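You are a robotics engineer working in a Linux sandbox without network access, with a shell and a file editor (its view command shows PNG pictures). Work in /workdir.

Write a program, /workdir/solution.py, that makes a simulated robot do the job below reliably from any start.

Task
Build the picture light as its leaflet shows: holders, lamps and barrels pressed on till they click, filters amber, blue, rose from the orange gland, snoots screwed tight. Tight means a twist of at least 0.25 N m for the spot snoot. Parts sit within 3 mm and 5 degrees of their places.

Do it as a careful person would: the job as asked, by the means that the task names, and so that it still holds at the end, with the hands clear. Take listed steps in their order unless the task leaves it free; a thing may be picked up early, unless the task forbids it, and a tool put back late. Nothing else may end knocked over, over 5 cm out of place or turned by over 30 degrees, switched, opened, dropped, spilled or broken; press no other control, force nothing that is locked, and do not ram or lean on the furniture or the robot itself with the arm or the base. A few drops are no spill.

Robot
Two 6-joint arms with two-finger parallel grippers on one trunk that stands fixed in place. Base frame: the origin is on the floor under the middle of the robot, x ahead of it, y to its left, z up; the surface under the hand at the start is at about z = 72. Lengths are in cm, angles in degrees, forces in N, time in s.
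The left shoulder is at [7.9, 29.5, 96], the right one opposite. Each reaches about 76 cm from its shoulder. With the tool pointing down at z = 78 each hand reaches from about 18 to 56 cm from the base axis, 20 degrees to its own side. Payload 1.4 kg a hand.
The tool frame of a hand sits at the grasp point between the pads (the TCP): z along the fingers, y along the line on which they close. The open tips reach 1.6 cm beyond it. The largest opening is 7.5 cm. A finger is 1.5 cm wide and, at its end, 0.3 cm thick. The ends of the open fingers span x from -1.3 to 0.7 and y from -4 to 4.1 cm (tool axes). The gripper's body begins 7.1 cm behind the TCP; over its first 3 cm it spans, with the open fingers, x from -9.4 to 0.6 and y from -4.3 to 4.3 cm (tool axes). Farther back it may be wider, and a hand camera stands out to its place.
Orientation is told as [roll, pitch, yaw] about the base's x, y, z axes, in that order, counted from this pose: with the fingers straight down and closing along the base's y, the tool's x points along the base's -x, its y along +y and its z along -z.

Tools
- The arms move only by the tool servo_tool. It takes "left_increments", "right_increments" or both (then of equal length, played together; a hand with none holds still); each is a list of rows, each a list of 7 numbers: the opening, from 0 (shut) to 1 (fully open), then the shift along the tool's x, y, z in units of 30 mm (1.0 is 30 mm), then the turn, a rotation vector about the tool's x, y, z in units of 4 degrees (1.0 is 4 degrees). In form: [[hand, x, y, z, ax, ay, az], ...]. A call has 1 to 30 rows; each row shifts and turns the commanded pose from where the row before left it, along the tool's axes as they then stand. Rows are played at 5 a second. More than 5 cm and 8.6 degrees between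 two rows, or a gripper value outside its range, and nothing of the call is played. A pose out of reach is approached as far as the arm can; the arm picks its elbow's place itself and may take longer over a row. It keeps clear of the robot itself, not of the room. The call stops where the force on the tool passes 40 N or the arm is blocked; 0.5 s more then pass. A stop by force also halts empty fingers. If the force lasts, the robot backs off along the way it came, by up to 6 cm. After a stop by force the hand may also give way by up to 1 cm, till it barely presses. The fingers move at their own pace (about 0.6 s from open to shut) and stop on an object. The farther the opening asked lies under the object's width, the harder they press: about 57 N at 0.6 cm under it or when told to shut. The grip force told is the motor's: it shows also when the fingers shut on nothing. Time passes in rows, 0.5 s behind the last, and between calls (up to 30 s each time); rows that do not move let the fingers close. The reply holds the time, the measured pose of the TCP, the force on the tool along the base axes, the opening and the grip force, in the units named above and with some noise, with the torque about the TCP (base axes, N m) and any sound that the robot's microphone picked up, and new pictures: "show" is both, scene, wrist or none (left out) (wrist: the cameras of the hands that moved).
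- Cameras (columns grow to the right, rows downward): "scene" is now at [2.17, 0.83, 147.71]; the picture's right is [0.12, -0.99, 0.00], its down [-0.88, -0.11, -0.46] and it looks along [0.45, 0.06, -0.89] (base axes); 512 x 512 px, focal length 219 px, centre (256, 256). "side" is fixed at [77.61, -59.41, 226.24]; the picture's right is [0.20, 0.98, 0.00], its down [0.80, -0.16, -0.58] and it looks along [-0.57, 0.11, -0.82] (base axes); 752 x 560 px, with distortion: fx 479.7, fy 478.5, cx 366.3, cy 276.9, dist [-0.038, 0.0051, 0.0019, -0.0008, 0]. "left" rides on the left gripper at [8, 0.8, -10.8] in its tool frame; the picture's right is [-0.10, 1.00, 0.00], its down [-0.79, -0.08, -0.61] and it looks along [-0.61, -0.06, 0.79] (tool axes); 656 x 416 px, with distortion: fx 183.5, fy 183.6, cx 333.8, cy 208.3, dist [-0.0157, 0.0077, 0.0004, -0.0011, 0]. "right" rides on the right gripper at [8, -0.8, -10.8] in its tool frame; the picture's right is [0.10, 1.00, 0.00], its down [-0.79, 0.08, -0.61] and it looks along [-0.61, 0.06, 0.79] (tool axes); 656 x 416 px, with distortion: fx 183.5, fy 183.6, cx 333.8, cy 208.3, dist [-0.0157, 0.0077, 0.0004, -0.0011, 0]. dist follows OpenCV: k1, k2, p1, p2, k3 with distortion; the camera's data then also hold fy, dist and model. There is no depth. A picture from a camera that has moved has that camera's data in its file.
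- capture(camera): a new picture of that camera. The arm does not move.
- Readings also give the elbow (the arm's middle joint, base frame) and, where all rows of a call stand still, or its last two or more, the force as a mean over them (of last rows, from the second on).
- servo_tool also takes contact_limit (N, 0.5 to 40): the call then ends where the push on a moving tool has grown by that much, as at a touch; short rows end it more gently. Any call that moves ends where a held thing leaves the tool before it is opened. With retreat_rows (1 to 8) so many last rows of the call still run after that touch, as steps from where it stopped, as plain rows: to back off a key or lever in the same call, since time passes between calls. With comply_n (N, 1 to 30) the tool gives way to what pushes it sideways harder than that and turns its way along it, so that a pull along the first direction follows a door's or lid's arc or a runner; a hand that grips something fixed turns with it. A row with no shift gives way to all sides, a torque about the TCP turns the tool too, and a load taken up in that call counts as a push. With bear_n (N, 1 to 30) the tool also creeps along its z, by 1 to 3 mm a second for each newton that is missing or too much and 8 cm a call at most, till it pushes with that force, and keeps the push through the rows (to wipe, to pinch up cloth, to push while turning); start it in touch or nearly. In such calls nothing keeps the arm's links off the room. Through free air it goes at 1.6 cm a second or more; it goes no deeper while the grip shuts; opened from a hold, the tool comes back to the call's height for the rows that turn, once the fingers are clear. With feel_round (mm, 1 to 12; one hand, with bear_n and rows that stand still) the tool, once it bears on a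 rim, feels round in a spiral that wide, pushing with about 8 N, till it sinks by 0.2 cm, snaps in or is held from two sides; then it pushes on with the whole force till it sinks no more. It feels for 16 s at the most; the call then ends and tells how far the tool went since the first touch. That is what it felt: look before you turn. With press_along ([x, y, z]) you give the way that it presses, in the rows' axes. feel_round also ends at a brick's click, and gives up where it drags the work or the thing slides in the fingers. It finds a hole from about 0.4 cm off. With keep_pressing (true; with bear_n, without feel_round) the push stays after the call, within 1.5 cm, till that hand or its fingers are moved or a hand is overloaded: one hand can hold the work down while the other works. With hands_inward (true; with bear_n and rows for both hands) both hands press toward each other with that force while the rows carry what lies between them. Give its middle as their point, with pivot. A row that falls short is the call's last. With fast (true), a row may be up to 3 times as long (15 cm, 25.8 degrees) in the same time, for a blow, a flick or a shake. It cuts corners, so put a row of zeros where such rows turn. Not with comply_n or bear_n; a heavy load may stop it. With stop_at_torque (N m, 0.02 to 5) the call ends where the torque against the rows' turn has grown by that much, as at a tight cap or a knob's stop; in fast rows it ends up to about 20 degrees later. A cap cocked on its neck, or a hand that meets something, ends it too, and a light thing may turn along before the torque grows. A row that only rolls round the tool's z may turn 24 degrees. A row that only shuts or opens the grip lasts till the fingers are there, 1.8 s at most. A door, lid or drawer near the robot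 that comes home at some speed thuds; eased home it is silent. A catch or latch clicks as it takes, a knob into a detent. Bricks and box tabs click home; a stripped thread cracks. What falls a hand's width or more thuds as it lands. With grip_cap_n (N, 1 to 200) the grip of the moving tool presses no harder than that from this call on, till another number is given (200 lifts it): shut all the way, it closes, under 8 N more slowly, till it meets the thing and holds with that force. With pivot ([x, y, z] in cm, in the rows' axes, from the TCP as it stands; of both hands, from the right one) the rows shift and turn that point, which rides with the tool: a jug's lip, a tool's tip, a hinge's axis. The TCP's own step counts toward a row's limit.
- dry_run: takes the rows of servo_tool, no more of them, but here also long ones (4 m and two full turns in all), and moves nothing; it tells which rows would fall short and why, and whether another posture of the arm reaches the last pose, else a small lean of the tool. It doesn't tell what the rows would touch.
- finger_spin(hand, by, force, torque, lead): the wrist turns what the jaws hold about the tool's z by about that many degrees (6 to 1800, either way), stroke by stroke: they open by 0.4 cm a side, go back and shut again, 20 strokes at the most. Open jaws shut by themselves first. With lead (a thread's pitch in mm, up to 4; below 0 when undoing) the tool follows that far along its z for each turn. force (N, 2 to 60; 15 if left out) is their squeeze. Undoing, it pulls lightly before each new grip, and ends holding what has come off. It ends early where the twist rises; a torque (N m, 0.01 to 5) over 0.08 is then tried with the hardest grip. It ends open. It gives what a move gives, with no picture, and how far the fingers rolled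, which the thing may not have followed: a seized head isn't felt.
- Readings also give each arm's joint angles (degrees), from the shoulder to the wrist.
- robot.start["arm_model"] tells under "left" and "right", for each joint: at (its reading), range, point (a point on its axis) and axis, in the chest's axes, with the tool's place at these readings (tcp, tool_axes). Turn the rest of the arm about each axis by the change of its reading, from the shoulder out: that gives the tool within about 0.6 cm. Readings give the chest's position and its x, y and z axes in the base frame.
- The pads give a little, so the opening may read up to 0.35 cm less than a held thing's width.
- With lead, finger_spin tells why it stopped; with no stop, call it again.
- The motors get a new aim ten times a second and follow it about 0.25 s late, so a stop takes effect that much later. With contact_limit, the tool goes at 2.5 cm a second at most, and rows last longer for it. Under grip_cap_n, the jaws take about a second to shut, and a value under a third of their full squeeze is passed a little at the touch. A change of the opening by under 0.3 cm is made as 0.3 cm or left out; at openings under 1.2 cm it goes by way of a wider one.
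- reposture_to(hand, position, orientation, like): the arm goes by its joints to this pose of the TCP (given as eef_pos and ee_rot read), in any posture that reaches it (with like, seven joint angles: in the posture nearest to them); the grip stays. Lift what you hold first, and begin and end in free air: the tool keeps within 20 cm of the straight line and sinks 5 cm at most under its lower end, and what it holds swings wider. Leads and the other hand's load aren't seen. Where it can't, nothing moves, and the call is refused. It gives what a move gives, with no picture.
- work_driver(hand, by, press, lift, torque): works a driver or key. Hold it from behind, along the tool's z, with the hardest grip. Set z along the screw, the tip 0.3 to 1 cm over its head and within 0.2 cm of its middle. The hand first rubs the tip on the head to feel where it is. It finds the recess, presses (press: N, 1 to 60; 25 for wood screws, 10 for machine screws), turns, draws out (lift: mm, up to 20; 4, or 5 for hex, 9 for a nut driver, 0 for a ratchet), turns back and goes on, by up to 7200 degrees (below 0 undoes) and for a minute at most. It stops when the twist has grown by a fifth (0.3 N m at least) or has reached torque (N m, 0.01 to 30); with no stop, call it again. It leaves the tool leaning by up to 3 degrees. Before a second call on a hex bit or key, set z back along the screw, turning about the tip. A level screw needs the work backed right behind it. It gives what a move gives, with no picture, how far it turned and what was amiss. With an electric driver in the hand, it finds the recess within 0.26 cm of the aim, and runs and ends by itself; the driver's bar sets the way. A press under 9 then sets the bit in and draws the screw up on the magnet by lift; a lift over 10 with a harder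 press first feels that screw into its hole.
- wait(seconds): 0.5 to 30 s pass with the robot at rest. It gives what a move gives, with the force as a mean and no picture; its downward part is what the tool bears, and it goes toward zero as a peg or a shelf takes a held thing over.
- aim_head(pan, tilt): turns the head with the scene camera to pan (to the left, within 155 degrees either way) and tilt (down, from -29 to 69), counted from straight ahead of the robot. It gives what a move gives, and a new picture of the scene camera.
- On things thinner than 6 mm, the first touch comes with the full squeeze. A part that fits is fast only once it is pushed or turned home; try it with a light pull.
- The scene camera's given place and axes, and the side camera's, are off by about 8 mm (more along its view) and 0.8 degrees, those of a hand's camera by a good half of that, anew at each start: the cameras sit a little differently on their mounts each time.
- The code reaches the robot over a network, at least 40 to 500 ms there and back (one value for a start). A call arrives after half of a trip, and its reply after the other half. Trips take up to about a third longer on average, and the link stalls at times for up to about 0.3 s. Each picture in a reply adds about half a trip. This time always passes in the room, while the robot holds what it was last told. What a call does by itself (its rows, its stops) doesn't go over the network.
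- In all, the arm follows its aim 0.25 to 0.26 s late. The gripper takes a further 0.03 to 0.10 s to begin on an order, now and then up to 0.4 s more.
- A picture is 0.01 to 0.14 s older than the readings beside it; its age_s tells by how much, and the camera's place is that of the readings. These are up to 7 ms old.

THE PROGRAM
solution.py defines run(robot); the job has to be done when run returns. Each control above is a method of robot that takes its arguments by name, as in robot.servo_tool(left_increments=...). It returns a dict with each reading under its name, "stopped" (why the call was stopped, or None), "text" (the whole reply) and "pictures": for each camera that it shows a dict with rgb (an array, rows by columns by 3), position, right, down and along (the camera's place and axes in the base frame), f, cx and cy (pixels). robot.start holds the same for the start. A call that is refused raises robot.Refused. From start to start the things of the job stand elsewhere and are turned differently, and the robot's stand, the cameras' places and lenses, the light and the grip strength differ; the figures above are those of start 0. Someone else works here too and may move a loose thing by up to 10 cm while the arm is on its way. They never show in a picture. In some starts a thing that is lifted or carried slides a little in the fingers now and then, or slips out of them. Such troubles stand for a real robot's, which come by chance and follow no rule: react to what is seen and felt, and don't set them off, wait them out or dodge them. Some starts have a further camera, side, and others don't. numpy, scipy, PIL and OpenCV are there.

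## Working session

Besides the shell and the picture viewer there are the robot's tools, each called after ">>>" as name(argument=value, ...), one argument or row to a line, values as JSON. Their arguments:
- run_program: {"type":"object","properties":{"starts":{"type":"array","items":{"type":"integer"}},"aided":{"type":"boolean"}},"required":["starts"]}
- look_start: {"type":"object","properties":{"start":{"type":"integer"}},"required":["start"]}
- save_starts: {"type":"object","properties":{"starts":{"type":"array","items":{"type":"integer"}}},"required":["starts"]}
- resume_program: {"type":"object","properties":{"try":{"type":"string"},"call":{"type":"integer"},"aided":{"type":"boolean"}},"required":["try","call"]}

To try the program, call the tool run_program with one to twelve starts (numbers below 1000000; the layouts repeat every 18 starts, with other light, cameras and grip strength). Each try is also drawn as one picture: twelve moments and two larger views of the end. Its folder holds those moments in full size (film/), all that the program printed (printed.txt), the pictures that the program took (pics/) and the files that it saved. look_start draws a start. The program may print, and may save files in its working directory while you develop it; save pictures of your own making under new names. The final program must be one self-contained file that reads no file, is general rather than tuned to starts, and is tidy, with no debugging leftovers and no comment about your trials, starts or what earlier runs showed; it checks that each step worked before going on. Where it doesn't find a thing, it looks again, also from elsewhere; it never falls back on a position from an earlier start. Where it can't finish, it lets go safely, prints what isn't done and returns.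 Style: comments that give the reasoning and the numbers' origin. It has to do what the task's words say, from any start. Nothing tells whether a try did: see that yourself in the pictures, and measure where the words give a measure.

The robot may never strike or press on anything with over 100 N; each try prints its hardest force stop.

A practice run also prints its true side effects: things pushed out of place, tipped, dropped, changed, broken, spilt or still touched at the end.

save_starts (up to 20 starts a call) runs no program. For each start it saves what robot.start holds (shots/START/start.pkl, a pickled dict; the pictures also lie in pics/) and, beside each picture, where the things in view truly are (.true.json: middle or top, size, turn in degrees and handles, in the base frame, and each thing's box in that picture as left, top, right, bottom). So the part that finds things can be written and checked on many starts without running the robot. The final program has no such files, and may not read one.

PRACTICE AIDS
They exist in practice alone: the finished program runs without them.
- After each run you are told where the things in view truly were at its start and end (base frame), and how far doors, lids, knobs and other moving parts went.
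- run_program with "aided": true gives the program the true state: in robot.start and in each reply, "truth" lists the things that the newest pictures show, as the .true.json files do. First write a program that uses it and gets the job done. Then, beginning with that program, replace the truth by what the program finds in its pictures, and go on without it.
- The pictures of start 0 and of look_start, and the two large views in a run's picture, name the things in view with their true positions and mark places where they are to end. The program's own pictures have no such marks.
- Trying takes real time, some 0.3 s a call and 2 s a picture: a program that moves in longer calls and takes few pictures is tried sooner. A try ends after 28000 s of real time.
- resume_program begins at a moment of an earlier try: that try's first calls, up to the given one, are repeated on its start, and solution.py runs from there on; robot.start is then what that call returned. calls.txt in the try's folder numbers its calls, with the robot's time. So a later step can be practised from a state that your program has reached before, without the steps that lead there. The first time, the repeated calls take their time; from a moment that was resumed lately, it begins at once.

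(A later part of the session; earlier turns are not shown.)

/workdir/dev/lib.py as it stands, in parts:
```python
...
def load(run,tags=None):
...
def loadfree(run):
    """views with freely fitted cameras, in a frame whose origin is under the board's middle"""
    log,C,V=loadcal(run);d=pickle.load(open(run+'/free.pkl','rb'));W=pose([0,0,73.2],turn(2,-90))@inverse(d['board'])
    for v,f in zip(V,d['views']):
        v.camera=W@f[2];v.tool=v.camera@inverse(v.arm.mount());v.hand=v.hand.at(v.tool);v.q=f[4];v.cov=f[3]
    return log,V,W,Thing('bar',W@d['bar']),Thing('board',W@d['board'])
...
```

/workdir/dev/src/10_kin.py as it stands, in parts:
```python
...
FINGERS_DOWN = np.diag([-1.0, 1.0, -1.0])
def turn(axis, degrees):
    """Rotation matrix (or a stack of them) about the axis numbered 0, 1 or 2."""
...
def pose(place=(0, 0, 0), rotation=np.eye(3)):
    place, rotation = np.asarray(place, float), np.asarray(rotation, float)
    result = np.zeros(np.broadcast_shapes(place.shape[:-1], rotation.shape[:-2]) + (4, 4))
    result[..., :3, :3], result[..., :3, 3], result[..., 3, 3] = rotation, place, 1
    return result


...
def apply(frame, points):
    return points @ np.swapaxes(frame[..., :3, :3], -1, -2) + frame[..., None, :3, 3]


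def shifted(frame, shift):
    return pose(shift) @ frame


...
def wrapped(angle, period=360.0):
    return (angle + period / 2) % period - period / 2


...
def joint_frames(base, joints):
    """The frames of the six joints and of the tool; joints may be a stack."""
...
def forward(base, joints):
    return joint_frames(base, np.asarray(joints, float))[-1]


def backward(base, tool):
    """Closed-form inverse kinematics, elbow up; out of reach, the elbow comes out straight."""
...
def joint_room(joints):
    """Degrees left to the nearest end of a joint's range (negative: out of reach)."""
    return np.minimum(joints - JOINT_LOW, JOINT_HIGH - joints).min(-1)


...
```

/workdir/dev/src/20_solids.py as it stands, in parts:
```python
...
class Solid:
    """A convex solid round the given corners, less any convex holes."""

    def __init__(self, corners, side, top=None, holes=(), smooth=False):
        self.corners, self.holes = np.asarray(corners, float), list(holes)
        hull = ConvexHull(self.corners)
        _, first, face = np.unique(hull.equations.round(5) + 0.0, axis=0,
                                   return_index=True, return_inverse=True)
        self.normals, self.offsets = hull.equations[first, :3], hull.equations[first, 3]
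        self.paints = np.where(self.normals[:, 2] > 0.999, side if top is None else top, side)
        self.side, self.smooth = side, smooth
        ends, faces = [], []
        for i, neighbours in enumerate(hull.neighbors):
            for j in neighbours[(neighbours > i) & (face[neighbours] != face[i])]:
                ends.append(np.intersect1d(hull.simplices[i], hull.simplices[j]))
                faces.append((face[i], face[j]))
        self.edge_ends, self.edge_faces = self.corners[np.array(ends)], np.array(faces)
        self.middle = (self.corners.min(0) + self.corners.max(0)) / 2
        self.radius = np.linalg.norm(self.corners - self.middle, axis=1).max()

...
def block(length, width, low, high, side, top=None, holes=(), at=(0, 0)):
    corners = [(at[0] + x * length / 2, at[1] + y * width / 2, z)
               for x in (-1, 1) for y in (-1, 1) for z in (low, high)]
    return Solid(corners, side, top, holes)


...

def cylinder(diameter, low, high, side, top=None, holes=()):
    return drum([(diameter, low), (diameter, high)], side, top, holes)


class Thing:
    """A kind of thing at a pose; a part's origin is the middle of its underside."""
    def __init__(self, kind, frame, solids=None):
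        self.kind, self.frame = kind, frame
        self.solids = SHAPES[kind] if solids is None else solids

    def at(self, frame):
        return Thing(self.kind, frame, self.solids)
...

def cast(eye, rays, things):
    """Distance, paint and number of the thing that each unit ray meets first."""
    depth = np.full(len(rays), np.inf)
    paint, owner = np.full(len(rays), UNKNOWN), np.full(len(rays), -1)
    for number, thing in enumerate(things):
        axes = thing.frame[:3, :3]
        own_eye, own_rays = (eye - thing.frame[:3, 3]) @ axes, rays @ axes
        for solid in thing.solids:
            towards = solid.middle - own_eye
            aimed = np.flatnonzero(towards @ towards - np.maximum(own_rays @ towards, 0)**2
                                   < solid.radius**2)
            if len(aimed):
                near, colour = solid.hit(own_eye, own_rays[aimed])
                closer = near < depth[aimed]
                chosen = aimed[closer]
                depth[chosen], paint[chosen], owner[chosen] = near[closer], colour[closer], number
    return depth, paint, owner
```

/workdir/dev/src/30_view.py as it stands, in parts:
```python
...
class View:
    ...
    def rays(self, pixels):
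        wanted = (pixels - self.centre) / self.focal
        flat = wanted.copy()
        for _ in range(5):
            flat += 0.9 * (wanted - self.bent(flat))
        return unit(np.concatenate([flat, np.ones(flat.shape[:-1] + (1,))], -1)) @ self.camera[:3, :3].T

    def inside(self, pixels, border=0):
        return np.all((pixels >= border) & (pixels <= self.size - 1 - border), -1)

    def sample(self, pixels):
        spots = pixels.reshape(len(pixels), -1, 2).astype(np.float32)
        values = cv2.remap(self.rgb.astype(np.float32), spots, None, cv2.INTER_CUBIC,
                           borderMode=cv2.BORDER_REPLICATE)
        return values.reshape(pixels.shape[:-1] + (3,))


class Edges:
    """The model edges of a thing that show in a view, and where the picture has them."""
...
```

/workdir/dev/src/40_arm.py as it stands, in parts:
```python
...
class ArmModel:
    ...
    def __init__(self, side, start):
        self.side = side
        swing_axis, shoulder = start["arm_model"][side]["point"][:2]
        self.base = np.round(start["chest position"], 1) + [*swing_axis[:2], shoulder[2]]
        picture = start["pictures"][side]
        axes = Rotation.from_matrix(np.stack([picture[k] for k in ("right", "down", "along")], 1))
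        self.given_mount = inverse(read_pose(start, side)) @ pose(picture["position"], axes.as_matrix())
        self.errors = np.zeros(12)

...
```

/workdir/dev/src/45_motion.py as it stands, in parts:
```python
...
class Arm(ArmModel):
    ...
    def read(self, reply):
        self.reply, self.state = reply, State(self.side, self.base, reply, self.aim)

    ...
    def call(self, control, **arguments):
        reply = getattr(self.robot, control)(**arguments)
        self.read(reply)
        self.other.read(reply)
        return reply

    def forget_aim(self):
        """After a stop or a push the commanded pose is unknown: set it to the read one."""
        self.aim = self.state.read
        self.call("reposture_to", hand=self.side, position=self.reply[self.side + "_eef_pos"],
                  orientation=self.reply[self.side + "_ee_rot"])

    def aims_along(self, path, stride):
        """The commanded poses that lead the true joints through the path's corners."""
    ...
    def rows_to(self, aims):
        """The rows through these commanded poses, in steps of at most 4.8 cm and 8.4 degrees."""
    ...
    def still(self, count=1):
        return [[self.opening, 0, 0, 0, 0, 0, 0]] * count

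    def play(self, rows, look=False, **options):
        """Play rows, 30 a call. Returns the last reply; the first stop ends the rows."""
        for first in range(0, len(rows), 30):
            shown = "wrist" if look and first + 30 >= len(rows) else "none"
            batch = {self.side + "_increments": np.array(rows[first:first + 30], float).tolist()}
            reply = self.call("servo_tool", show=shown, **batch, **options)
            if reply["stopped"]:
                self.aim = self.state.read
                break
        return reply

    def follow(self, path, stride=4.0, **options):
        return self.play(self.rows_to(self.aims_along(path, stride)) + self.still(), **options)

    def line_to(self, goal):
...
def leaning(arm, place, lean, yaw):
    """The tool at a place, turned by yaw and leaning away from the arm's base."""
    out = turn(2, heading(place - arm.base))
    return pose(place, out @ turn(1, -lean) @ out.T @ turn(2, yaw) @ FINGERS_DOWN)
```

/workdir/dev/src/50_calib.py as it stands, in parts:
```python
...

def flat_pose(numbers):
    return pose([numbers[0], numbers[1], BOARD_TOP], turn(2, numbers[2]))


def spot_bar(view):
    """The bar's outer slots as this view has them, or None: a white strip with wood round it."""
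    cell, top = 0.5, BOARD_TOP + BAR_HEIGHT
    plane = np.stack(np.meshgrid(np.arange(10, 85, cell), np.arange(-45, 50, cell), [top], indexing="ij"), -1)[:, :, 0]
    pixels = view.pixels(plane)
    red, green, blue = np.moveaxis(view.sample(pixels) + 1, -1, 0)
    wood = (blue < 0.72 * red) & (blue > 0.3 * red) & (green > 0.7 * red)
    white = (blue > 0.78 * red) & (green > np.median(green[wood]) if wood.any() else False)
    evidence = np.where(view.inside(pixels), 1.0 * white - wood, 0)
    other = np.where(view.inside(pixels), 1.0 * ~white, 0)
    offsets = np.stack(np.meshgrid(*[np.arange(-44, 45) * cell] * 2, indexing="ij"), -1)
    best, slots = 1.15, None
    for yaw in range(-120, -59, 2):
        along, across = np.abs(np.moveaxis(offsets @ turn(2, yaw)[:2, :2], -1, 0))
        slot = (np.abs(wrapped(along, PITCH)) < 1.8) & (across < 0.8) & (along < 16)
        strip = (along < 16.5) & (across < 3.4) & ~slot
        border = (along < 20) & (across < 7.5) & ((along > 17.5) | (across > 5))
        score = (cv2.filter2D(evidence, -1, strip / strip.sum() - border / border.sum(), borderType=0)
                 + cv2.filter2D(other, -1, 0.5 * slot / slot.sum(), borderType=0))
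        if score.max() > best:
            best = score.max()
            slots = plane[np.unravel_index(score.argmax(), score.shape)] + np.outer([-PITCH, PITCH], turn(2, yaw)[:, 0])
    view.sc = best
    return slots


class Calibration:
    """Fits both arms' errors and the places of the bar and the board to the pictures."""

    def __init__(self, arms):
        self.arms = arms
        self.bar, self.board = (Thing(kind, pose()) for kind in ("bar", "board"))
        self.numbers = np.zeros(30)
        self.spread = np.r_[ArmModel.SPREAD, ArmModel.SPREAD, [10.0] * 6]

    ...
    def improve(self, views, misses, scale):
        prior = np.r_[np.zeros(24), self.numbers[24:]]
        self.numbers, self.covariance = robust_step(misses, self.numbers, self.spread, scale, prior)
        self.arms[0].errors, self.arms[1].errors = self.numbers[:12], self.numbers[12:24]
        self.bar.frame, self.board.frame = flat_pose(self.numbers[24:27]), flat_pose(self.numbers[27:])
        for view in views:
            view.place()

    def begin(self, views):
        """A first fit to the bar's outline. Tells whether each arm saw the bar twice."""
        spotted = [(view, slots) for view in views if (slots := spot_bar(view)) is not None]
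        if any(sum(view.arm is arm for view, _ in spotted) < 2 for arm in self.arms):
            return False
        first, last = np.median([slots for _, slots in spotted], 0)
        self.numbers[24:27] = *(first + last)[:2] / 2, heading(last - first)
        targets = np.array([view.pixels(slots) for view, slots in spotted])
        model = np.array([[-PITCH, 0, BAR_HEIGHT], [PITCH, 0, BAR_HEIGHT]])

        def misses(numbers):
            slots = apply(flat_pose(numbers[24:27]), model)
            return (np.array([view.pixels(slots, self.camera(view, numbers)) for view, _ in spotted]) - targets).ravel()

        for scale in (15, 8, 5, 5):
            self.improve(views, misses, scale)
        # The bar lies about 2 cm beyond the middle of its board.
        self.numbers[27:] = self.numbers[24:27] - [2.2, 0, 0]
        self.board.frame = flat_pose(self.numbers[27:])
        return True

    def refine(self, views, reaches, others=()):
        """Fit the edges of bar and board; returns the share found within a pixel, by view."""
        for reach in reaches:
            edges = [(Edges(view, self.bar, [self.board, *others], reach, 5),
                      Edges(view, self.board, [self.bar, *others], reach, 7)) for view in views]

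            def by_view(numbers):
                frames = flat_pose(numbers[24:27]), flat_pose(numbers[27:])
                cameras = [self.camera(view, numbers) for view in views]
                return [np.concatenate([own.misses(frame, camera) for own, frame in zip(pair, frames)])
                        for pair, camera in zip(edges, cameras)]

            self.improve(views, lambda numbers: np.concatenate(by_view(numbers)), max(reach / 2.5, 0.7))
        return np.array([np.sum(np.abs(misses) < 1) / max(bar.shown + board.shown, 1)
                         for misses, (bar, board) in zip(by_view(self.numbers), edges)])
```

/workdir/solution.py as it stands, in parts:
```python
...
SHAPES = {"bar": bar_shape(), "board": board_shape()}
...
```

View /workdir/dev/m.png

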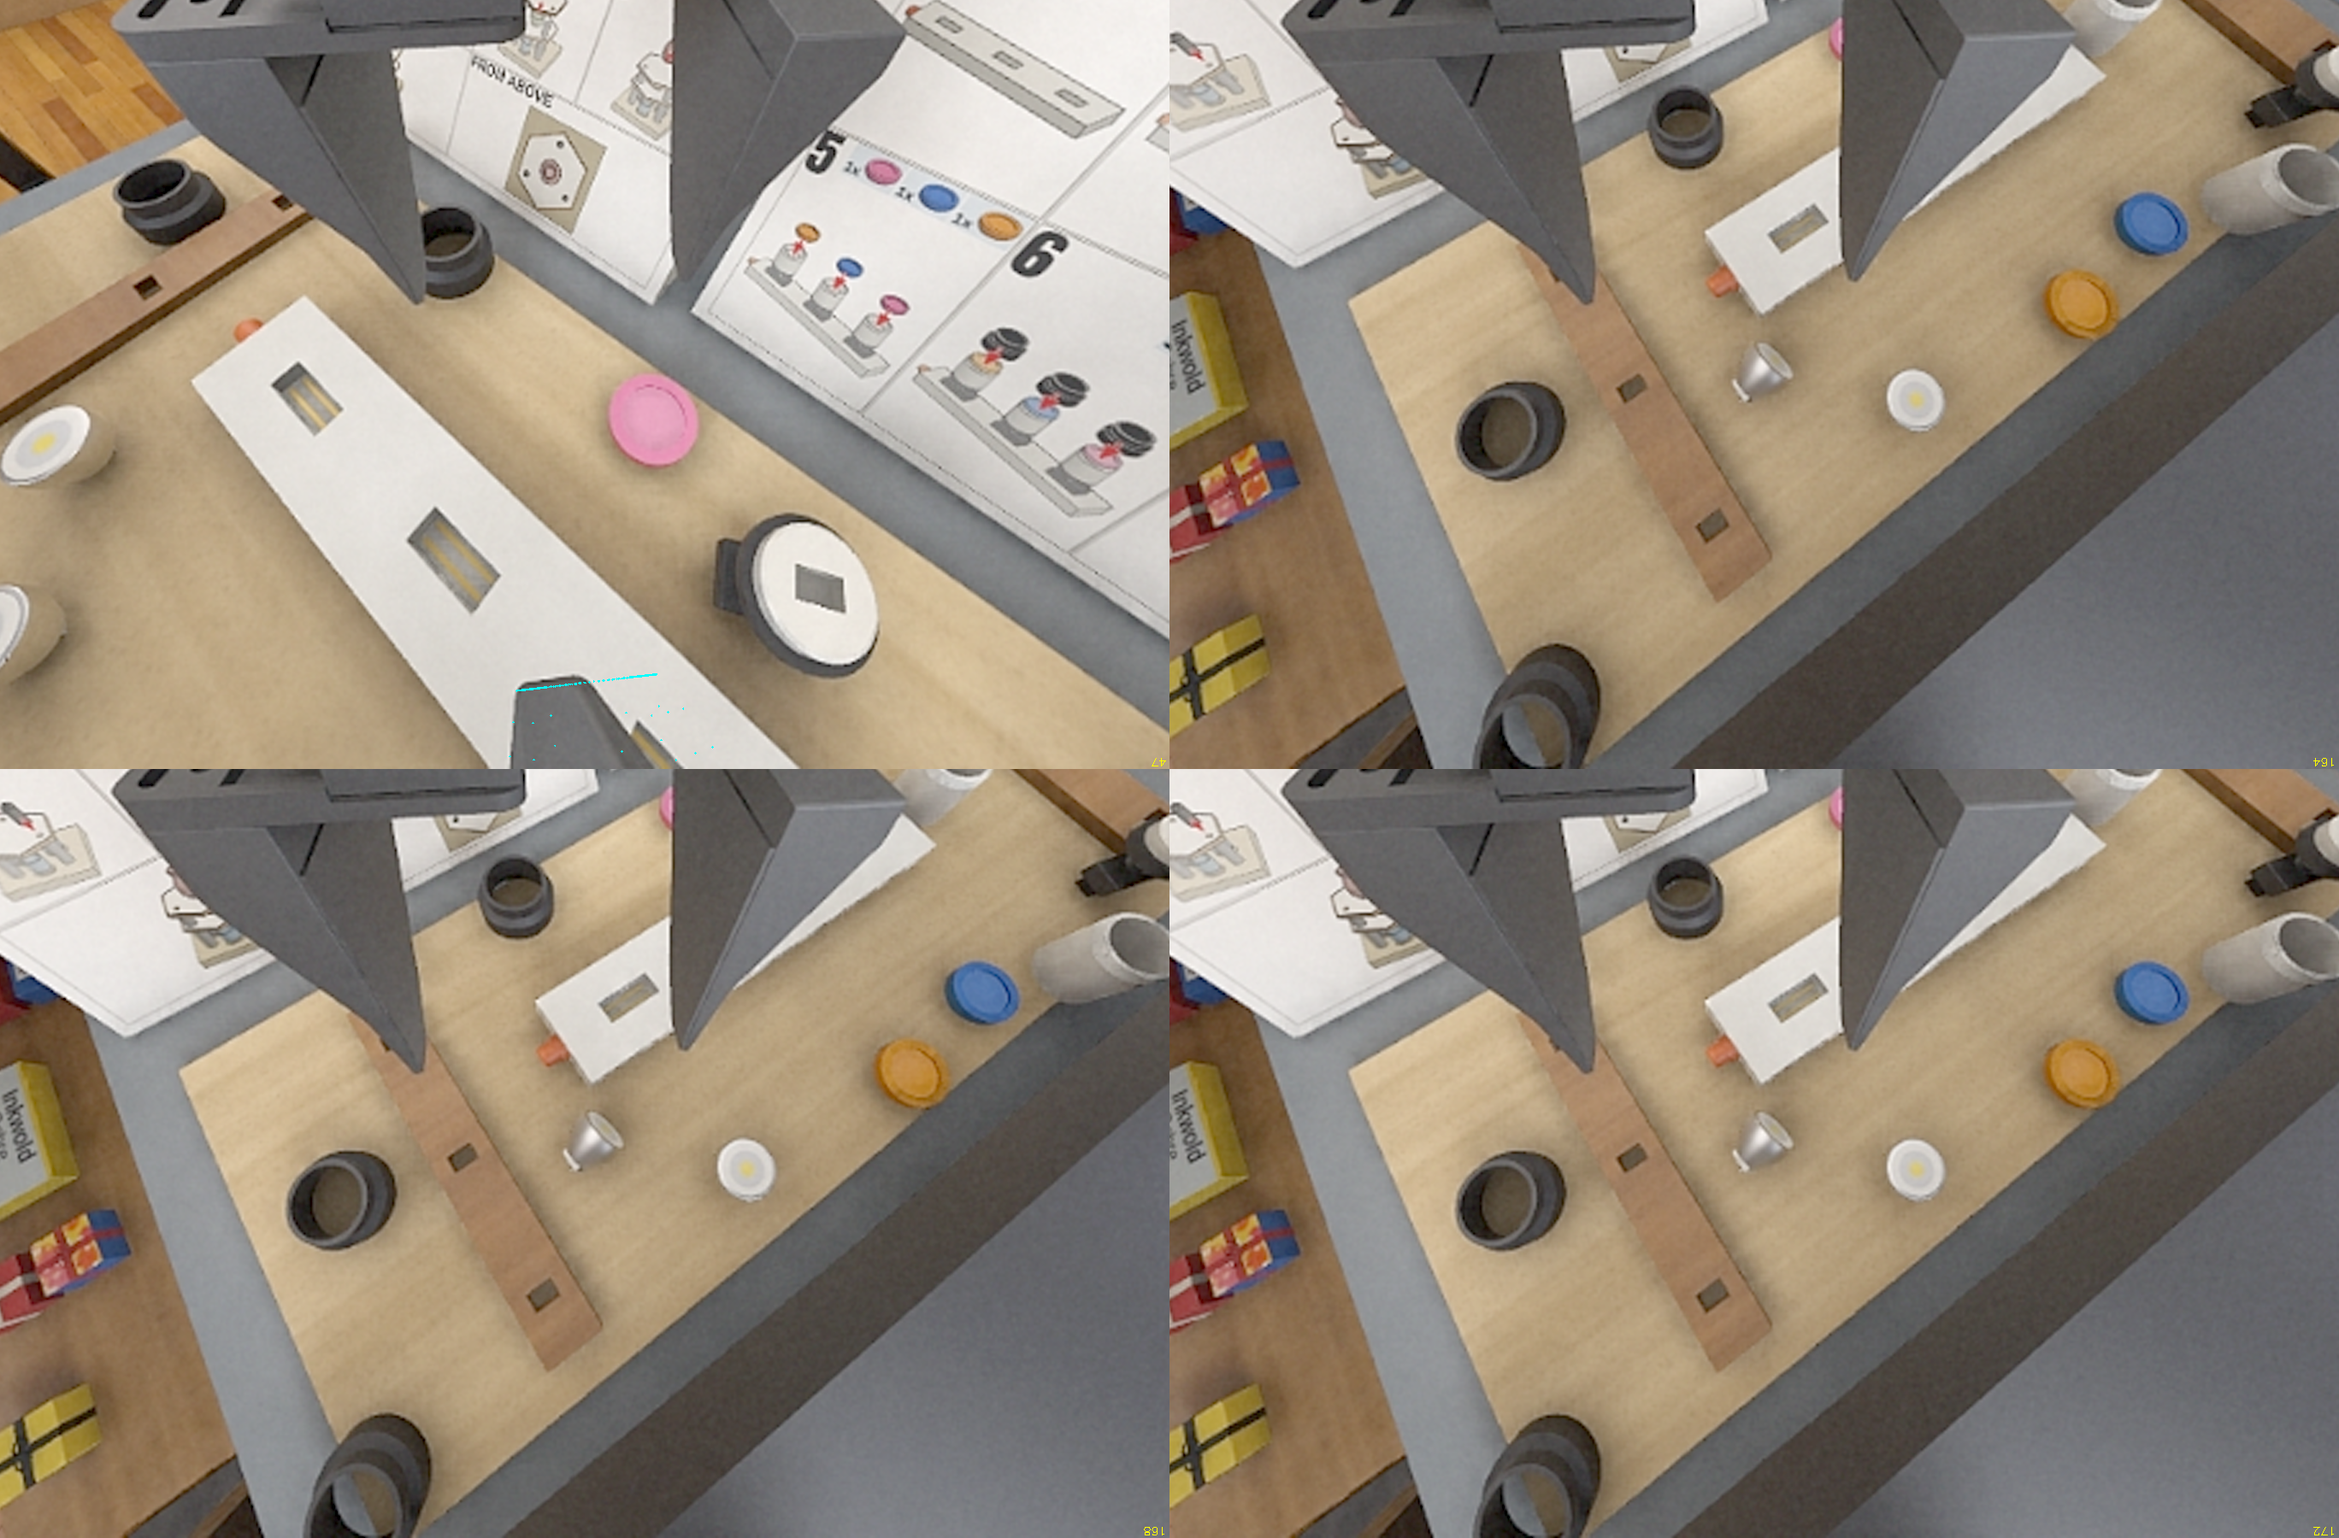

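```bash
cd /workdir; python3 - <<'E'
p='dev/src/20_solids.py';s=open(p).read()
s=s.replace('''        self.solids = SHAPES[kind] if solids is None else solids
''','''        self.solids = SHAPES[kind] if solids is None else solids
        self.corners = np.concatenate([solid.corners for solid in self.solids])
''')
s=s.replace('''def cast(eye''','''def clearance(points, things, radii=0.0, enough=3.0):
    """The room that each set of points (or balls) has from the things, up to `enough`."""
    flat, radii = points.reshape(-1, 3), np.broadcast_to(radii, points.shape[:-1]).ravel()
    room = np.full(len(flat), enough)
    for thing in things:
        corners = apply(thing.frame, thing.corners)
        outside = np.maximum(corners.min(0) - flat, flat - corners.max(0)).max(1)
        near = np.flatnonzero(outside - radii < room)
        if len(near):
            distance = np.maximum(thing.distance(flat[near]), outside[near])
            room[near] = np.minimum(room[near], distance - radii[near])
    return room.reshape(points.shape[:-1]).min(-1)


def cast(eye''')
s=s.replace(", holes=(), smooth=False):",", holes=()):").replace("self.side, self.smooth = side, smooth","self.side = side")
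open(p,'w').write(s)

p='dev/src/45_motion.py';s=open(p).read()
s=s.replace('''            if reply["stopped"]:
                self.aim = self.state.read
                break''','''            if reply["stopped"]:
                # A stop makes the read pose the commanded one, on both arms.
                self.aim, self.other.aim = self.state.read, self.other.state.read
                break''')
s=s.replace('''    def follow(self, path, stride=4.0, **options):
        return self.play(self.rows_to(self.aims_along(path, stride)) + self.still(), **options)
''','''    def follow(self, path, stride=4.0, rest=3, **options):
        """Go through these true joint angles, then rest some rows till the arm has settled."""
        return self.play(self.rows_to(self.aims_along(path, stride)) + self.still(rest), **options)
''')
open(p,'w').write(s)

p='dev/src/50_calib.py';s=open(p).read()
a=s.index('def spot_bar');b=s.index('class Calibration')
s=s[:a]+'''def ground(height, cell=0.5):
    """A grid of points at this height over all that the arms can reach."""
    return np.stack(np.meshgrid(np.arange(5, 85, cell), np.arange(-70, 70, cell), [height],
                                indexing="ij"), -1)[:, :, 0]


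def wood_and_white(view, points):
    """Which of the points show wood, which white, and which lie in the picture at all."""
    pixels = view.pixels(points)
    seen = view.inside(pixels)
    red, green, blue = np.moveaxis(view.sample(pixels) + 1, -1, 0)
    # Under all casts the board's blue is 0.4 to 0.65 of its red; the floor has less green.
    wood = seen & (blue < 0.72 * red) & (blue > 0.33 * red) & (green > 0.72 * red)
    white = seen & (blue > 0.78 * red) & (green > (np.median(green[wood]) if wood.any() else 255))
    return wood, white, seen


def best_match(points, layers, size):
    """Lay a pattern on the grid at all places and turns; gives the best score and its pose.

    Each layer is (evidence, weight, function that tells the pattern's cells from how far
    they lie along and across). Both patterns lie roughly across the robot.
    """
    cell = points[1, 0, 0] - points[0, 0, 0]
    span = np.arange(-int(size / cell), int(size / cell) + 1) * cell
    offsets = np.stack(np.meshgrid(span, span, indexing="ij"), -1)
    matches = []
    for yaw in np.arange(-114, -65, 1.5):
        along, across = np.abs(np.moveaxis(offsets @ turn(2, yaw)[:2, :2], -1, 0))
        masks = [cells(along, across) for _, _, cells in layers]
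        score = sum(cv2.filter2D(evidence.astype(np.float32), -1, weight * mask / mask.sum(), borderType=0)
                    for (evidence, weight, _), mask in zip(layers, masks))
        matches.append((score.max(), *points[np.unravel_index(score.argmax(), score.shape)][:2], yaw))
    return max(matches)[0], np.array(max(matches)[1:])


def spot_bar(view):
    """Where this view has the bar, or None: a white strip with three slots, amid wood."""
    points = ground(BOARD_TOP + BAR_HEIGHT)
    wood, white, seen = wood_and_white(view, points)
    score, place = best_match(points, [
        (1.0 * white - wood, 1, lambda x, y: (x < 16.5) & (y < 3.4)),
        (1.0 * wood - white, 1, lambda x, y: (x < 20) & (y < 7.5) & ((x > 17.5) | (y > 5))),
        (seen & ~white, 0.7, lambda x, y: (x < 16) & (y < 0.8) & (np.abs(wrapped(x, PITCH)) < 1.8))], 22)
    view.sc = score
    return place if score > 1.25 else None


def spot_board(views):
    """Where the views together have the board: a field of wood with none round it."""
    points = ground(BOARD_TOP)
    woods, _, seen = np.sum([wood_and_white(view, points) for view in views], 0)
    share = woods / np.maximum(seen, 1)
    return best_match(points, [
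        (share, 1, lambda x, y: (x < 39.6) & (y < 15.8) & (y > 13)),
        (share, 1, lambda x, y: (x < 39.6) & (y < 15.8) & (x > 37)),
        (share, -1, lambda x, y: (x < 39.6) & (y < 18.5) & (y > 15.8)),
        (share, -1, lambda x, y: (x < 42.5) & (y < 15.8) & (x > 39.6))], 48)[1]


'''+s[b:]
a=s.index('    def begin');
s=s[:a]+'''    def begin(self, views):
        """A first fit, from the outlines. Tells whether each arm saw the bar twice."""
        spotted = [(view, place) for view in views if (place := spot_bar(view)) is not None]
        if any(sum(view.arm is arm for view, _ in spotted) < 2 for arm in self.arms):
            return False
        self.numbers[24:27] = np.median([place for _, place in spotted], 0)
        slots = np.array([[-PITCH, 0, BAR_HEIGHT], [PITCH, 0, BAR_HEIGHT]])
        targets = np.array([view.pixels(apply(flat_pose(place), slots)) for view, place in spotted])

        def misses(numbers):
            points = apply(flat_pose(numbers[24:27]), slots)
            return (np.array([view.pixels(points, self.camera(view, numbers))
                              for view, _ in spotted]) - targets).ravel()

        for scale in (15, 8, 5, 5):
            self.improve(views, misses, scale)
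        self.refine(views, (8, 6, 4, 3), [self.bar])
        self.numbers[27:] = spot_board(views)
        self.board.frame = flat_pose(self.numbers[27:])
        self.refine(views, (9, 7, 5, 4, 3, 2), [self.bar, self.board])
        return True

    def refine(self, views, reaches, things, others=()):
        """Fit the edges of the bar, or of bar and board; gives each view's share that fits."""
        around = [*others, self.bar, self.board if self.board in things else BARE_BOARD]
        for reach in reaches:
            edges = [[Edges(view, thing, [o for o in around if o is not thing], reach, 6) for thing in things]
                     for view in views]

            def by_view(numbers):
                frames = flat_pose(numbers[24:27]), flat_pose(numbers[27:])
                cameras = [self.camera(view, numbers) for view in views]
                return [np.concatenate([own.misses(frame, camera) for own, frame in zip(pair, frames)])
                        for pair, camera in zip(edges, cameras)]

            self.improve(views, lambda numbers: np.concatenate(by_view(numbers)), max(reach / 2.5, 0.7))
        return np.array([np.sum(np.abs(misses) < 1) / max(sum(own.shown for own in pair), 1)
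                         for misses, pair in zip(by_view(self.numbers), edges)])
'''
s=s.replace('def flat_pose','BARE_BOARD = Thing("board", pose([40, 0, BOARD_TOP]), [block(200, 200, -1, 0, WOOD)])\n\n\ndef flat_pose')
open(p,'w').write(s)
E
cat > dev/src/27_hand.py <<'E'

FINGER = np.array([(0.7, 0, 1.6), (-0.9, 0, 1.6), (0.7, 0.35, 1.6), (-0.9, 0.35, 1.6),
                   (0.7, 0, -7), (0.7, 2.4, -6), (-8, 0, -7), (-8, 2.4, -7)])
HAND_BODY = [block(10, 9.6, -10.1, -7.1, HAND, at=(-4.4, 0)), block(6.4, 6.4, -20, -10, HAND, at=(-4.4, 0)),
             block(3, 3.6, -13.4, -9.8, HAND, at=(8.6, 0)), block(9, 2, -13.6, -11.6, HAND, at=(3, 0))]


def hand_solids(width):
    return [Solid((FINGER + [0, width / 2, 0]) * [1, side, 1], HAND) for side in (-1, 1)] + HAND_BODY


def outline(solids, spacing):
    """Points along the edges of the solids."""
    points = [np.linspace(first, last, int(np.linalg.norm(last - first) / spacing) + 2)
              for solid in solids for first, last in solid.edge_ends]
    points = np.concatenate(points)
    return points[np.sort(np.unique(np.round(points / (0.25 * spacing)), axis=0, return_index=True)[1])]


FINGER_POINTS = outline([Solid(FINGER, HAND)], 1.5)
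BODY_POINTS = outline(HAND_BODY, 3.0)


def hand_points(width):
    finger = FINGER_POINTS + [0, width / 2, 0]
    return np.concatenate([finger, finger * [1, -1, 1], BODY_POINTS])


# The upper arm, forearm and wrist, each in the frame of the joint that it follows.
LIMBS = {1: [block(8, 9, -4, 30, HAND)],
         2: [block(31, 8, -3, 10, HAND, at=(12.5, 0))],
         3: [block(8, 9, -11, 4, HAND)],
         4: [block(9, 7, -6, 4, HAND)]}
LIMB_BALLS = {2: np.array([[16, 0, 6], [20, 0, 6]]), 3: np.array([[0, 0, 0], [0, 0, -4]]), 4: np.zeros((1, 3))}
E
cat > dev/src/48_travel.py <<'E'

def surroundings(board):
    """What stands round the board, as generous blocks in the board's frame."""
    leaflets = Solid([(x, y, z) for x in (-46, 46) for y, z in ((17.5, -1.2), (33.7, 25.8), (45, 25.8), (45, -1.2))], UNKNOWN)
    return [Thing("table", board.frame, [block(170, 70, -8, -1.2, TABLE, at=(35, 8))]),
            Thing("leaflets", board.frame, [leaflets]),
            Thing("bench", board.frame, [block(40, 120, -8, 32, UNKNOWN, at=(-69, 0))]),
            Thing("boxes", board.frame, [block(20, 17, -1.2, 7, UNKNOWN, at=(58, 10.5))])]


CHEST = Thing("chest", pose(), [block(30, 80, 84, 94, HAND, at=(-2, 0))])


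def limbs(arm):
    frames = joint_frames(arm.base, arm.joints)
    return [Thing("hand", frames[6], hand_solids(arm.state.width)),
            *(Thing("arm", frames[k], solids) for k, solids in LIMBS.items())]


def arm_room(arm, joints, width, things, carried=np.zeros((0, 3)), enough=3.0):
    """The room that the arm has at these joints, with carried points given in the tool frame."""
    frames = joint_frames(arm.base, joints)
    points = apply(frames[6], np.concatenate([hand_points(width), carried]))
    balls = np.concatenate([apply(frames[k], centres) for k, centres in LIMB_BALLS.items()], -2)
    radii = np.r_[np.zeros(points.shape[-2]), np.full(balls.shape[-2], 4.5)]
    return clearance(np.concatenate([points, balls], -2), things, radii, enough)


def route(arm, goal, things, carried=np.zeros((0, 3))):
    """Corners of a short way to the goal joints that keeps clear of the things, or None."""
    start, width = arm.joints, max(arm.state.width, 7.5 * arm.opening)
    ends = arm_room(arm, np.array([start, goal]), width, things, carried)

    def clear(corners):
        steps = np.concatenate([np.linspace(first, last, int(np.abs(last - first).max() / 2.5) + 2)
                                for first, last in zip(corners, corners[1:])])
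        # The way needs 2.5 cm of room; next to an end that has less, it may have less too.
        places = forward(arm.base, steps)[:, :3, 3]
        needed = np.minimum(2.5, np.minimum(
            ends[0] - 0.2 + 0.3 * np.linalg.norm(places - places[0], axis=1),
            ends[1] - 0.2 + 0.3 * np.linalg.norm(places - places[-1], axis=1)))
        return np.all(arm_room(arm, steps, width, things, carried) >= needed)

    def tucked(joints, share):
        return joints + share * (np.array([joints[0], 0, 100, 55, 0, joints[5]]) - joints)

    def raised(joints, degrees):
        return joints + degrees * np.array([0, -1, 0.3, 0.5, 0, 0])

    def detours(joints):
        corners = [joints, *(tucked(joints, share) for share in (0.3, 0.6, 1)),
                   *(raised(joints, degrees) for degrees in (8, 16, 28))]
        corners += [backward(arm.base, shifted(forward(arm.base, joints), [0, 0, up])) for up in (5, 10)]
        return [corner for corner in corners if joint_room(corner) >= min(joint_room(joints), 0)]

    ways = [[start, first, last, goal] for first in detours(start) for last in detours(goal)]
    ways.sort(key=lambda way: np.abs(np.diff(way, axis=0) * [1, 1, 1, 0.6, 0.6, 0.5]).max(1).sum())
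    for way in ways:
        if clear(way):
            return [corner for before, corner in zip(way, way[1:]) if corner is not before]
    return None


def viewpoints(arm, target, distance, lean, yaw):
    """Joints that show the target in the clear part of the picture, nearest to the wish first."""
    leans, yaws, extra = (grid.ravel() for grid in np.meshgrid(
        np.arange(-20, 61, 10), np.arange(-130, 131, 10), [0, 4, 9]))
    axes = turn(2, yaws) @ turn(1, -leans) @ FINGERS_DOWN
    # 16 degrees off the fingers' direction, the target shows 45 rows above their tips.
    sight = arm.given_mount[:3, 3] + np.outer(distance + extra, turn(1, -16) @ Z)
    joints = backward(arm.base, pose(target - (axes @ sight[..., None])[..., 0], axes))
    cost = np.abs(leans - lean) + 0.5 * np.abs(yaws - yaw) + 4 * extra
    order = np.argsort(cost, kind="stable")
    return joints[order[joint_room(joints[order]) > 3]]
E
cat > dev/t2.py <<'E'
exec(open('/workdir/dev/lib.py').read())
import time
for run in sys.argv[1:]:
    log,arms,V=load(run,['cal','survey']);t=time.time()
    C=Calibration([arms['left'],arms['right']]);c=[v for v in V if v.entry['tag']=='cal']
    ok=C.begin(c);print(run,ok,np.array([v.sc for v in c]),C.numbers[24:],round(time.time()-t,1))
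E
python3 dev/t2.py runs/010_start*
```

```text
runs/010_start18 True [2.28 2.1  2.39 2.41 1.17 1.61 1.6  2.03 2.23 0.97] [ 34.73   4.91 -89.18  32.61   4.88 -89.16] 4.2
runs/010_start19 False [1.67 1.58 1.69 1.62 1.75 1.11 1.08 1.24 1.29 1.16] [0. 0. 0. 0. 0. 0.] 2.4
runs/010_start20 True [2.25 1.49 1.41 1.83 2.2  1.9  1.82 1.65 1.94 2.43] [ 47.91  -3.37 -92.99  45.83  -3.09 -92.86] 3.9
runs/010_start21 True [1.95 1.58 1.57 1.77 2.3  1.93 1.67 1.56 1.85 2.1 ] [ 50.34  -1.69 -92.77  48.49  -1.58 -92.9 ] 4.2
runs/010_start22 True [2.   1.58 1.78 1.92 2.14 2.   1.37 1.59 2.05 2.19] [ 45.08   4.2  -90.34  43.02   4.07 -90.32] 4.1
runs/010_start23 True [2.07 1.44 1.76 2.15 2.17 2.13 1.51 1.83 2.17 2.26] [ 43.61  -1.35 -93.37  41.5   -1.35 -93.21] 3.9
runs/010_start24 True [1.92 1.39 1.48 1.66 1.85 1.91 2.05 1.54 1.74 2.33] [ 52.05  -3.65 -93.08  50.09  -3.4  -92.86] 4.2
runs/010_start25 True [1.8  1.95 1.64 1.9  2.29 1.67 1.39 1.42 1.61 1.77] [ 50.48   6.66 -87.95  48.4    6.54 -87.92] 3.9
runs/010_start26 True [1.95 2.01 2.06 2.2  1.26 1.5  1.4  1.61 2.21 1.06] [ 34.5   10.16 -89.58  32.36   9.84 -89.5 ] 3.9
```

```bash
cd /workdir; cat > dev/t14.py <<'E'
exec(open('/workdir/dev/lib.py').read())
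for run in sorted(glob.glob('runs/010_start*')):
    log,V,W,bar,board=loadfree(run);del log
    for s in('left','right'):
        o={WOOD:[],WHITE:[],RACK:[]}
        for v in V:
            if v.arm.side!=s: continue
            px=np.stack(np.meshgrid(np.arange(4,656,6.),np.arange(4,300,6.)),-1).reshape(-1,2);d,p,_=cast(v.eye,v.rays(px),[bar,board,v.hand]);c=v.sample(px)
            for k in o:
                if (p==k).sum()>20:o[k].append(np.median(c[p==k],0))
        w=np.array(o[WOOD]);print(run[-2:],s[0],'wood',np.median(w,0).round(),'R range',w[:,0].min().round(),w[:,0].max().round(),'g/r b/r',np.median(w[:,1:]/w[:,:1],0),(w[:,2]/w[:,0]).max().round(2),'white',np.median(o[WHITE],0).round(),'rack',np.median(o[RACK],0).round())
E
python3 dev/t14.py
```

```text
18 l wood [147. 126.  88.] R range 129.0 165.0 g/r b/r [0.86 0.6 ] 0.62 white [201. 206. 203.] rack [125.  88.  58.]
18 r wood [169. 144. 104.] R range 160.0 176.0 g/r b/r [0.85 0.6 ] 0.64 white [247. 246. 240.] rack [145. 100.  64.]
19 l wood [155. 130.  91.] R range 90.0 179.0 g/r b/r [0.84 0.6 ] 0.86 white [224. 221. 212.] rack [166. 138.  96.]
19 r wood [169. 142. 102.] R range 148.0 215.0 g/r b/r [0.84 0.6 ] 0.64 white [237. 233. 223.] rack [170. 144. 100.]
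20 l wood [184. 151. 106.] R range 158.0 193.0 g/r b/r [0.82 0.57] 0.58 white [244. 238. 228.] rack [156. 110.  72.]
20 r wood [160. 134.  93.] R range 154.0 184.0 g/r b/r [0.81 0.56] 0.6 white [222. 212. 200.] rack [132.  88.  55.]
21 l wood [172. 146. 108.] R range 155.0 198.0 g/r b/r [0.85 0.63] 0.64 white [225. 227. 225.] rack [149. 108.  72.]
21 r wood [170. 144. 104.] R range 146.0 181.0 g/r b/r [0.84 0.61] 0.65 white [238. 236. 229.] rack [136.  93.  58.]
22 l wood [184. 158. 115.] R range 168.0 203.0 g/r b/r [0.86 0.62] 0.64 white [246. 250. 246.] rack [157. 114.  81.]
22 r wood [173. 150. 111.] R range 144.0 182.0 g/r b/r [0.87 0.64] 0.69 white [246. 248. 243.] rack [145. 101.  66.]
23 l wood [185. 154. 106.] R range 174.0 192.0 g/r b/r [0.83 0.57] 0.61 white [253. 251. 240.] rack [157. 109.  71.]
23 r wood [161. 129.  88.] R range 151.0 184.0 g/r b/r [0.81 0.55] 0.57 white [232. 222. 212.] rack [127.  84.  51.]
24 l wood [189. 163. 121.] R range 178.0 225.0 g/r b/r [0.86 0.63] 0.66 white [246. 248. 247.] rack [163. 118.  79.]
24 r wood [177. 150. 108.] R range 152.0 194.0 g/r b/r [0.85 0.61] 0.63 white [236. 233. 224.] rack [132.  92.  58.]
25 l wood [165. 139.  97.] R range 161.0 186.0 g/r b/r [0.84 0.58] 0.6 white [216. 214. 205.] rack [137.  96.  59.]
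25 r wood [178. 151. 106.] R range 164.0 198.0 g/r b/r [0.84 0.58] 0.62 white [249. 245. 233.] rack [144. 100.  62.]
26 l wood [156. 132.  95.] R range 146.0 171.0 g/r b/r [0.85 0.61] 0.64 white [217. 219. 218.] rack [122.  87.  56.]
26 r wood [140. 123.  89.] R range 127.0 147.0 g/r b/r [0.88 0.64] 0.74 white [200. 208. 210.] rack [111.  80.  51.]
```

```bash
cd /workdir; python3 - <<'E'
p='dev/src/50_calib.py';s=open(p).read()
s=s.replace('''    score, place = best_match(points, [
        (1.0 * white''','''    return best_match(points, [
        (1.0 * white''').replace('''    view.sc = score
    return place if score > 1.25 else None
''','').replace('"""Where this view has the bar, or None: a white strip with three slots, amid wood."""','"""How well and where this view shows the bar: a white strip with three slots, amid wood."""')
s=s.replace('''        spotted = [(view, place) for view in views if (place := spot_bar(view)) is not None]
        if any(sum(view.arm is arm for view, _ in spotted) < 2 for arm in self.arms):
            return False
        self.numbers[24:27] = np.median([place for _, place in spotted], 0)
''','''        scores, places = (np.array(column) for column in zip(*map(spot_bar, views)))
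        # A full match scores 2.7. Before this fit, true matches agree within some 7 cm.
        agreeing = (np.linalg.norm(places[:, None, :2] - places[:, :2], axis=-1) < 7) & (scores > 1)
        chosen = agreeing[np.argmax(agreeing @ scores)]
        spotted = [(view, place) for view, place, good in zip(views, places, chosen) if good]
        if any(sum(view.arm is arm for view, _ in spotted) < 2 for arm in self.arms):
            return False
        self.numbers[24:27] = np.median(places[chosen], 0)
''')
open(p,'w').write(s)
E
sed -i 's/np.array(\[v.sc for v in c\]),//' dev/t2.py; python3 dev/t2.py runs/010_start19
cat > dev/xstart.py <<'E'
FIRST_LOOKS=[(30,30,92,0,10),(40,28,93,15,-55),(33,16,90,-5,-80),(30,8,93,5,-15),(41,4,91,25,25)]
def go(a,q,things,carried=np.zeros((0,3)),**kw):
    way=route(a,q,things+limbs(a.other)+[CHEST],carried)
    if way is None: print('NO ROUTE',a.side,a.joints,q);return None
    return a.follow(way,**kw)
def park(a,things): return go(a,np.array([25. if a.side=='left' else -35,-22,106,75,0,0]),things,rest=0)
def calibrate(robot,L,R):
    for a in (L,R): a.forget_aim()
    unknown=[Thing('x',pose(),[block(200,200,60,82,UNKNOWN),block(200,40,60,102,UNKNOWN,at=(0,66))])]
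    park(R,unknown);V=[];TAG[0]='cal'
    for a in (L,R):
        for (x,y,z,lean,yaw) in FIRST_LOOKS:
            r=go(a,backward(a.base,leaning(a,np.array([x,y*a.outward,z]),lean,yaw*a.outward)),unknown,look=True)
            if r: V.append(a.view(r))
        if a is L: park(a,unknown)
    C=Calibration([L,R]);print(C.begin(V),C.numbers);TAG[0]=None
    return C,V
def look_at(a,target,things,distance,lean,yaw,room=2.5):
    Q=viewpoints(a,np.array(target,float),distance,lean,yaw)[:150]
    for q in Q[arm_room(a,Q,7.5,things+limbs(a.other)+[CHEST])>=room][:5]:
        r=go(a,q,things,look=True)
        if r: return a.view(r)
    print('no viewpoint',target)
def survey(C,V,L,R):
    TAG[0]='survey'
    for a in (R,L):
        things=surroundings(C.board)+[Thing('x',C.board.frame,[block(130,40,0,8.5,UNKNOWN)])]
        for (x,y,lean,yaw) in [(5,-8,0,20),(5,9,15,20),(22,9,15,0),(22,-8,0,-20),(40 if a is L else 44,-8,0,0),(40 if a is L else 44,9,15,0)]:
            v=look_at(a,apply(C.board.frame,np.array([[-x*a.outward,y,0]]))[0],things,27,lean,yaw*a.outward)
            if v: V.append(v);C.refine(V,(5,3,2),[C.bar,C.board])
        park(a,things)
    print(C.refine(V,(2,1.5),[C.bar,C.board]),C.numbers);TAG[0]=None;pickle.dump(C.numbers,open('cal.pkl','wb'))
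E
(cat dev/xstart.py; cat <<'E') | dev/mk.sh
def main(robot,L,R):
    C,V=calibrate(robot,L,R);survey(C,V,L,R)
    things=surroundings(C.board)+[Thing('x',C.board.frame,[block(130,40,0,8.5,UNKNOWN)])]
    TAG[0]='settle'
    for k in range(3):
        look_at(L,apply(C.board.frame,np.array([[-15,0,0]]))[0],things,27,[0,30,0][k],[0,-40,-80][k]);L.call('wait',seconds=1.);L.view()
E
python3 dev/fake0.py 9 1500
```

```text
runs/010_start19 True [ 47.03   8.45 -84.66  39.33   3.86 -90.2 ] 4.2
time 39.80000000000001
False [0. 0. 0. 0. 0. 0. 0. 0. 0. 0. 0. 0. 0. 0. 0. 0. 0. 0. 0. 0. 0. 0. 0. 0. 0. 0. 0. 0. 0. 0.]
no viewpoint [ 5. -8.  0.]
no viewpoint [5. 9. 0.]
no viewpoint [22.  9.  0.]
no viewpoint [22. -8.  0.]
no viewpoint [44. -8.  0.]
no viewpoint [44.  9.  0.]
no viewpoint [-5. -8.  0.]
no viewpoint [-5.  9.  0.]
no viewpoint [-22.   9.   0.]
no viewpoint [-22.  -8.   0.]
no viewpoint [-40.  -8.   0.]
no viewpoint [-40.   9.   0.]
[0.11 0.14 0.15 0.06 0.06 0.06 0.14 0.11 0.08 0.05] [ 0.53 -0.19  0.72 -0.57 -0.32 -0.19 -0.07 -0.01 -0.03 -0.03  0.02  0.    0.4   0.19  0.03 -0.56  0.13  0.37  0.08  0.01 -0.16 -0.   -0.06 -0.01  1.09 -0.11  0.64 -2.47 -0.93  0.71]
no viewpoint [-17.47  -1.12  73.2 ]
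no viewpoint [-17.47  -1.12  73.2 ]
no viewpoint [-17.47  -1.12  73.2 ]
```

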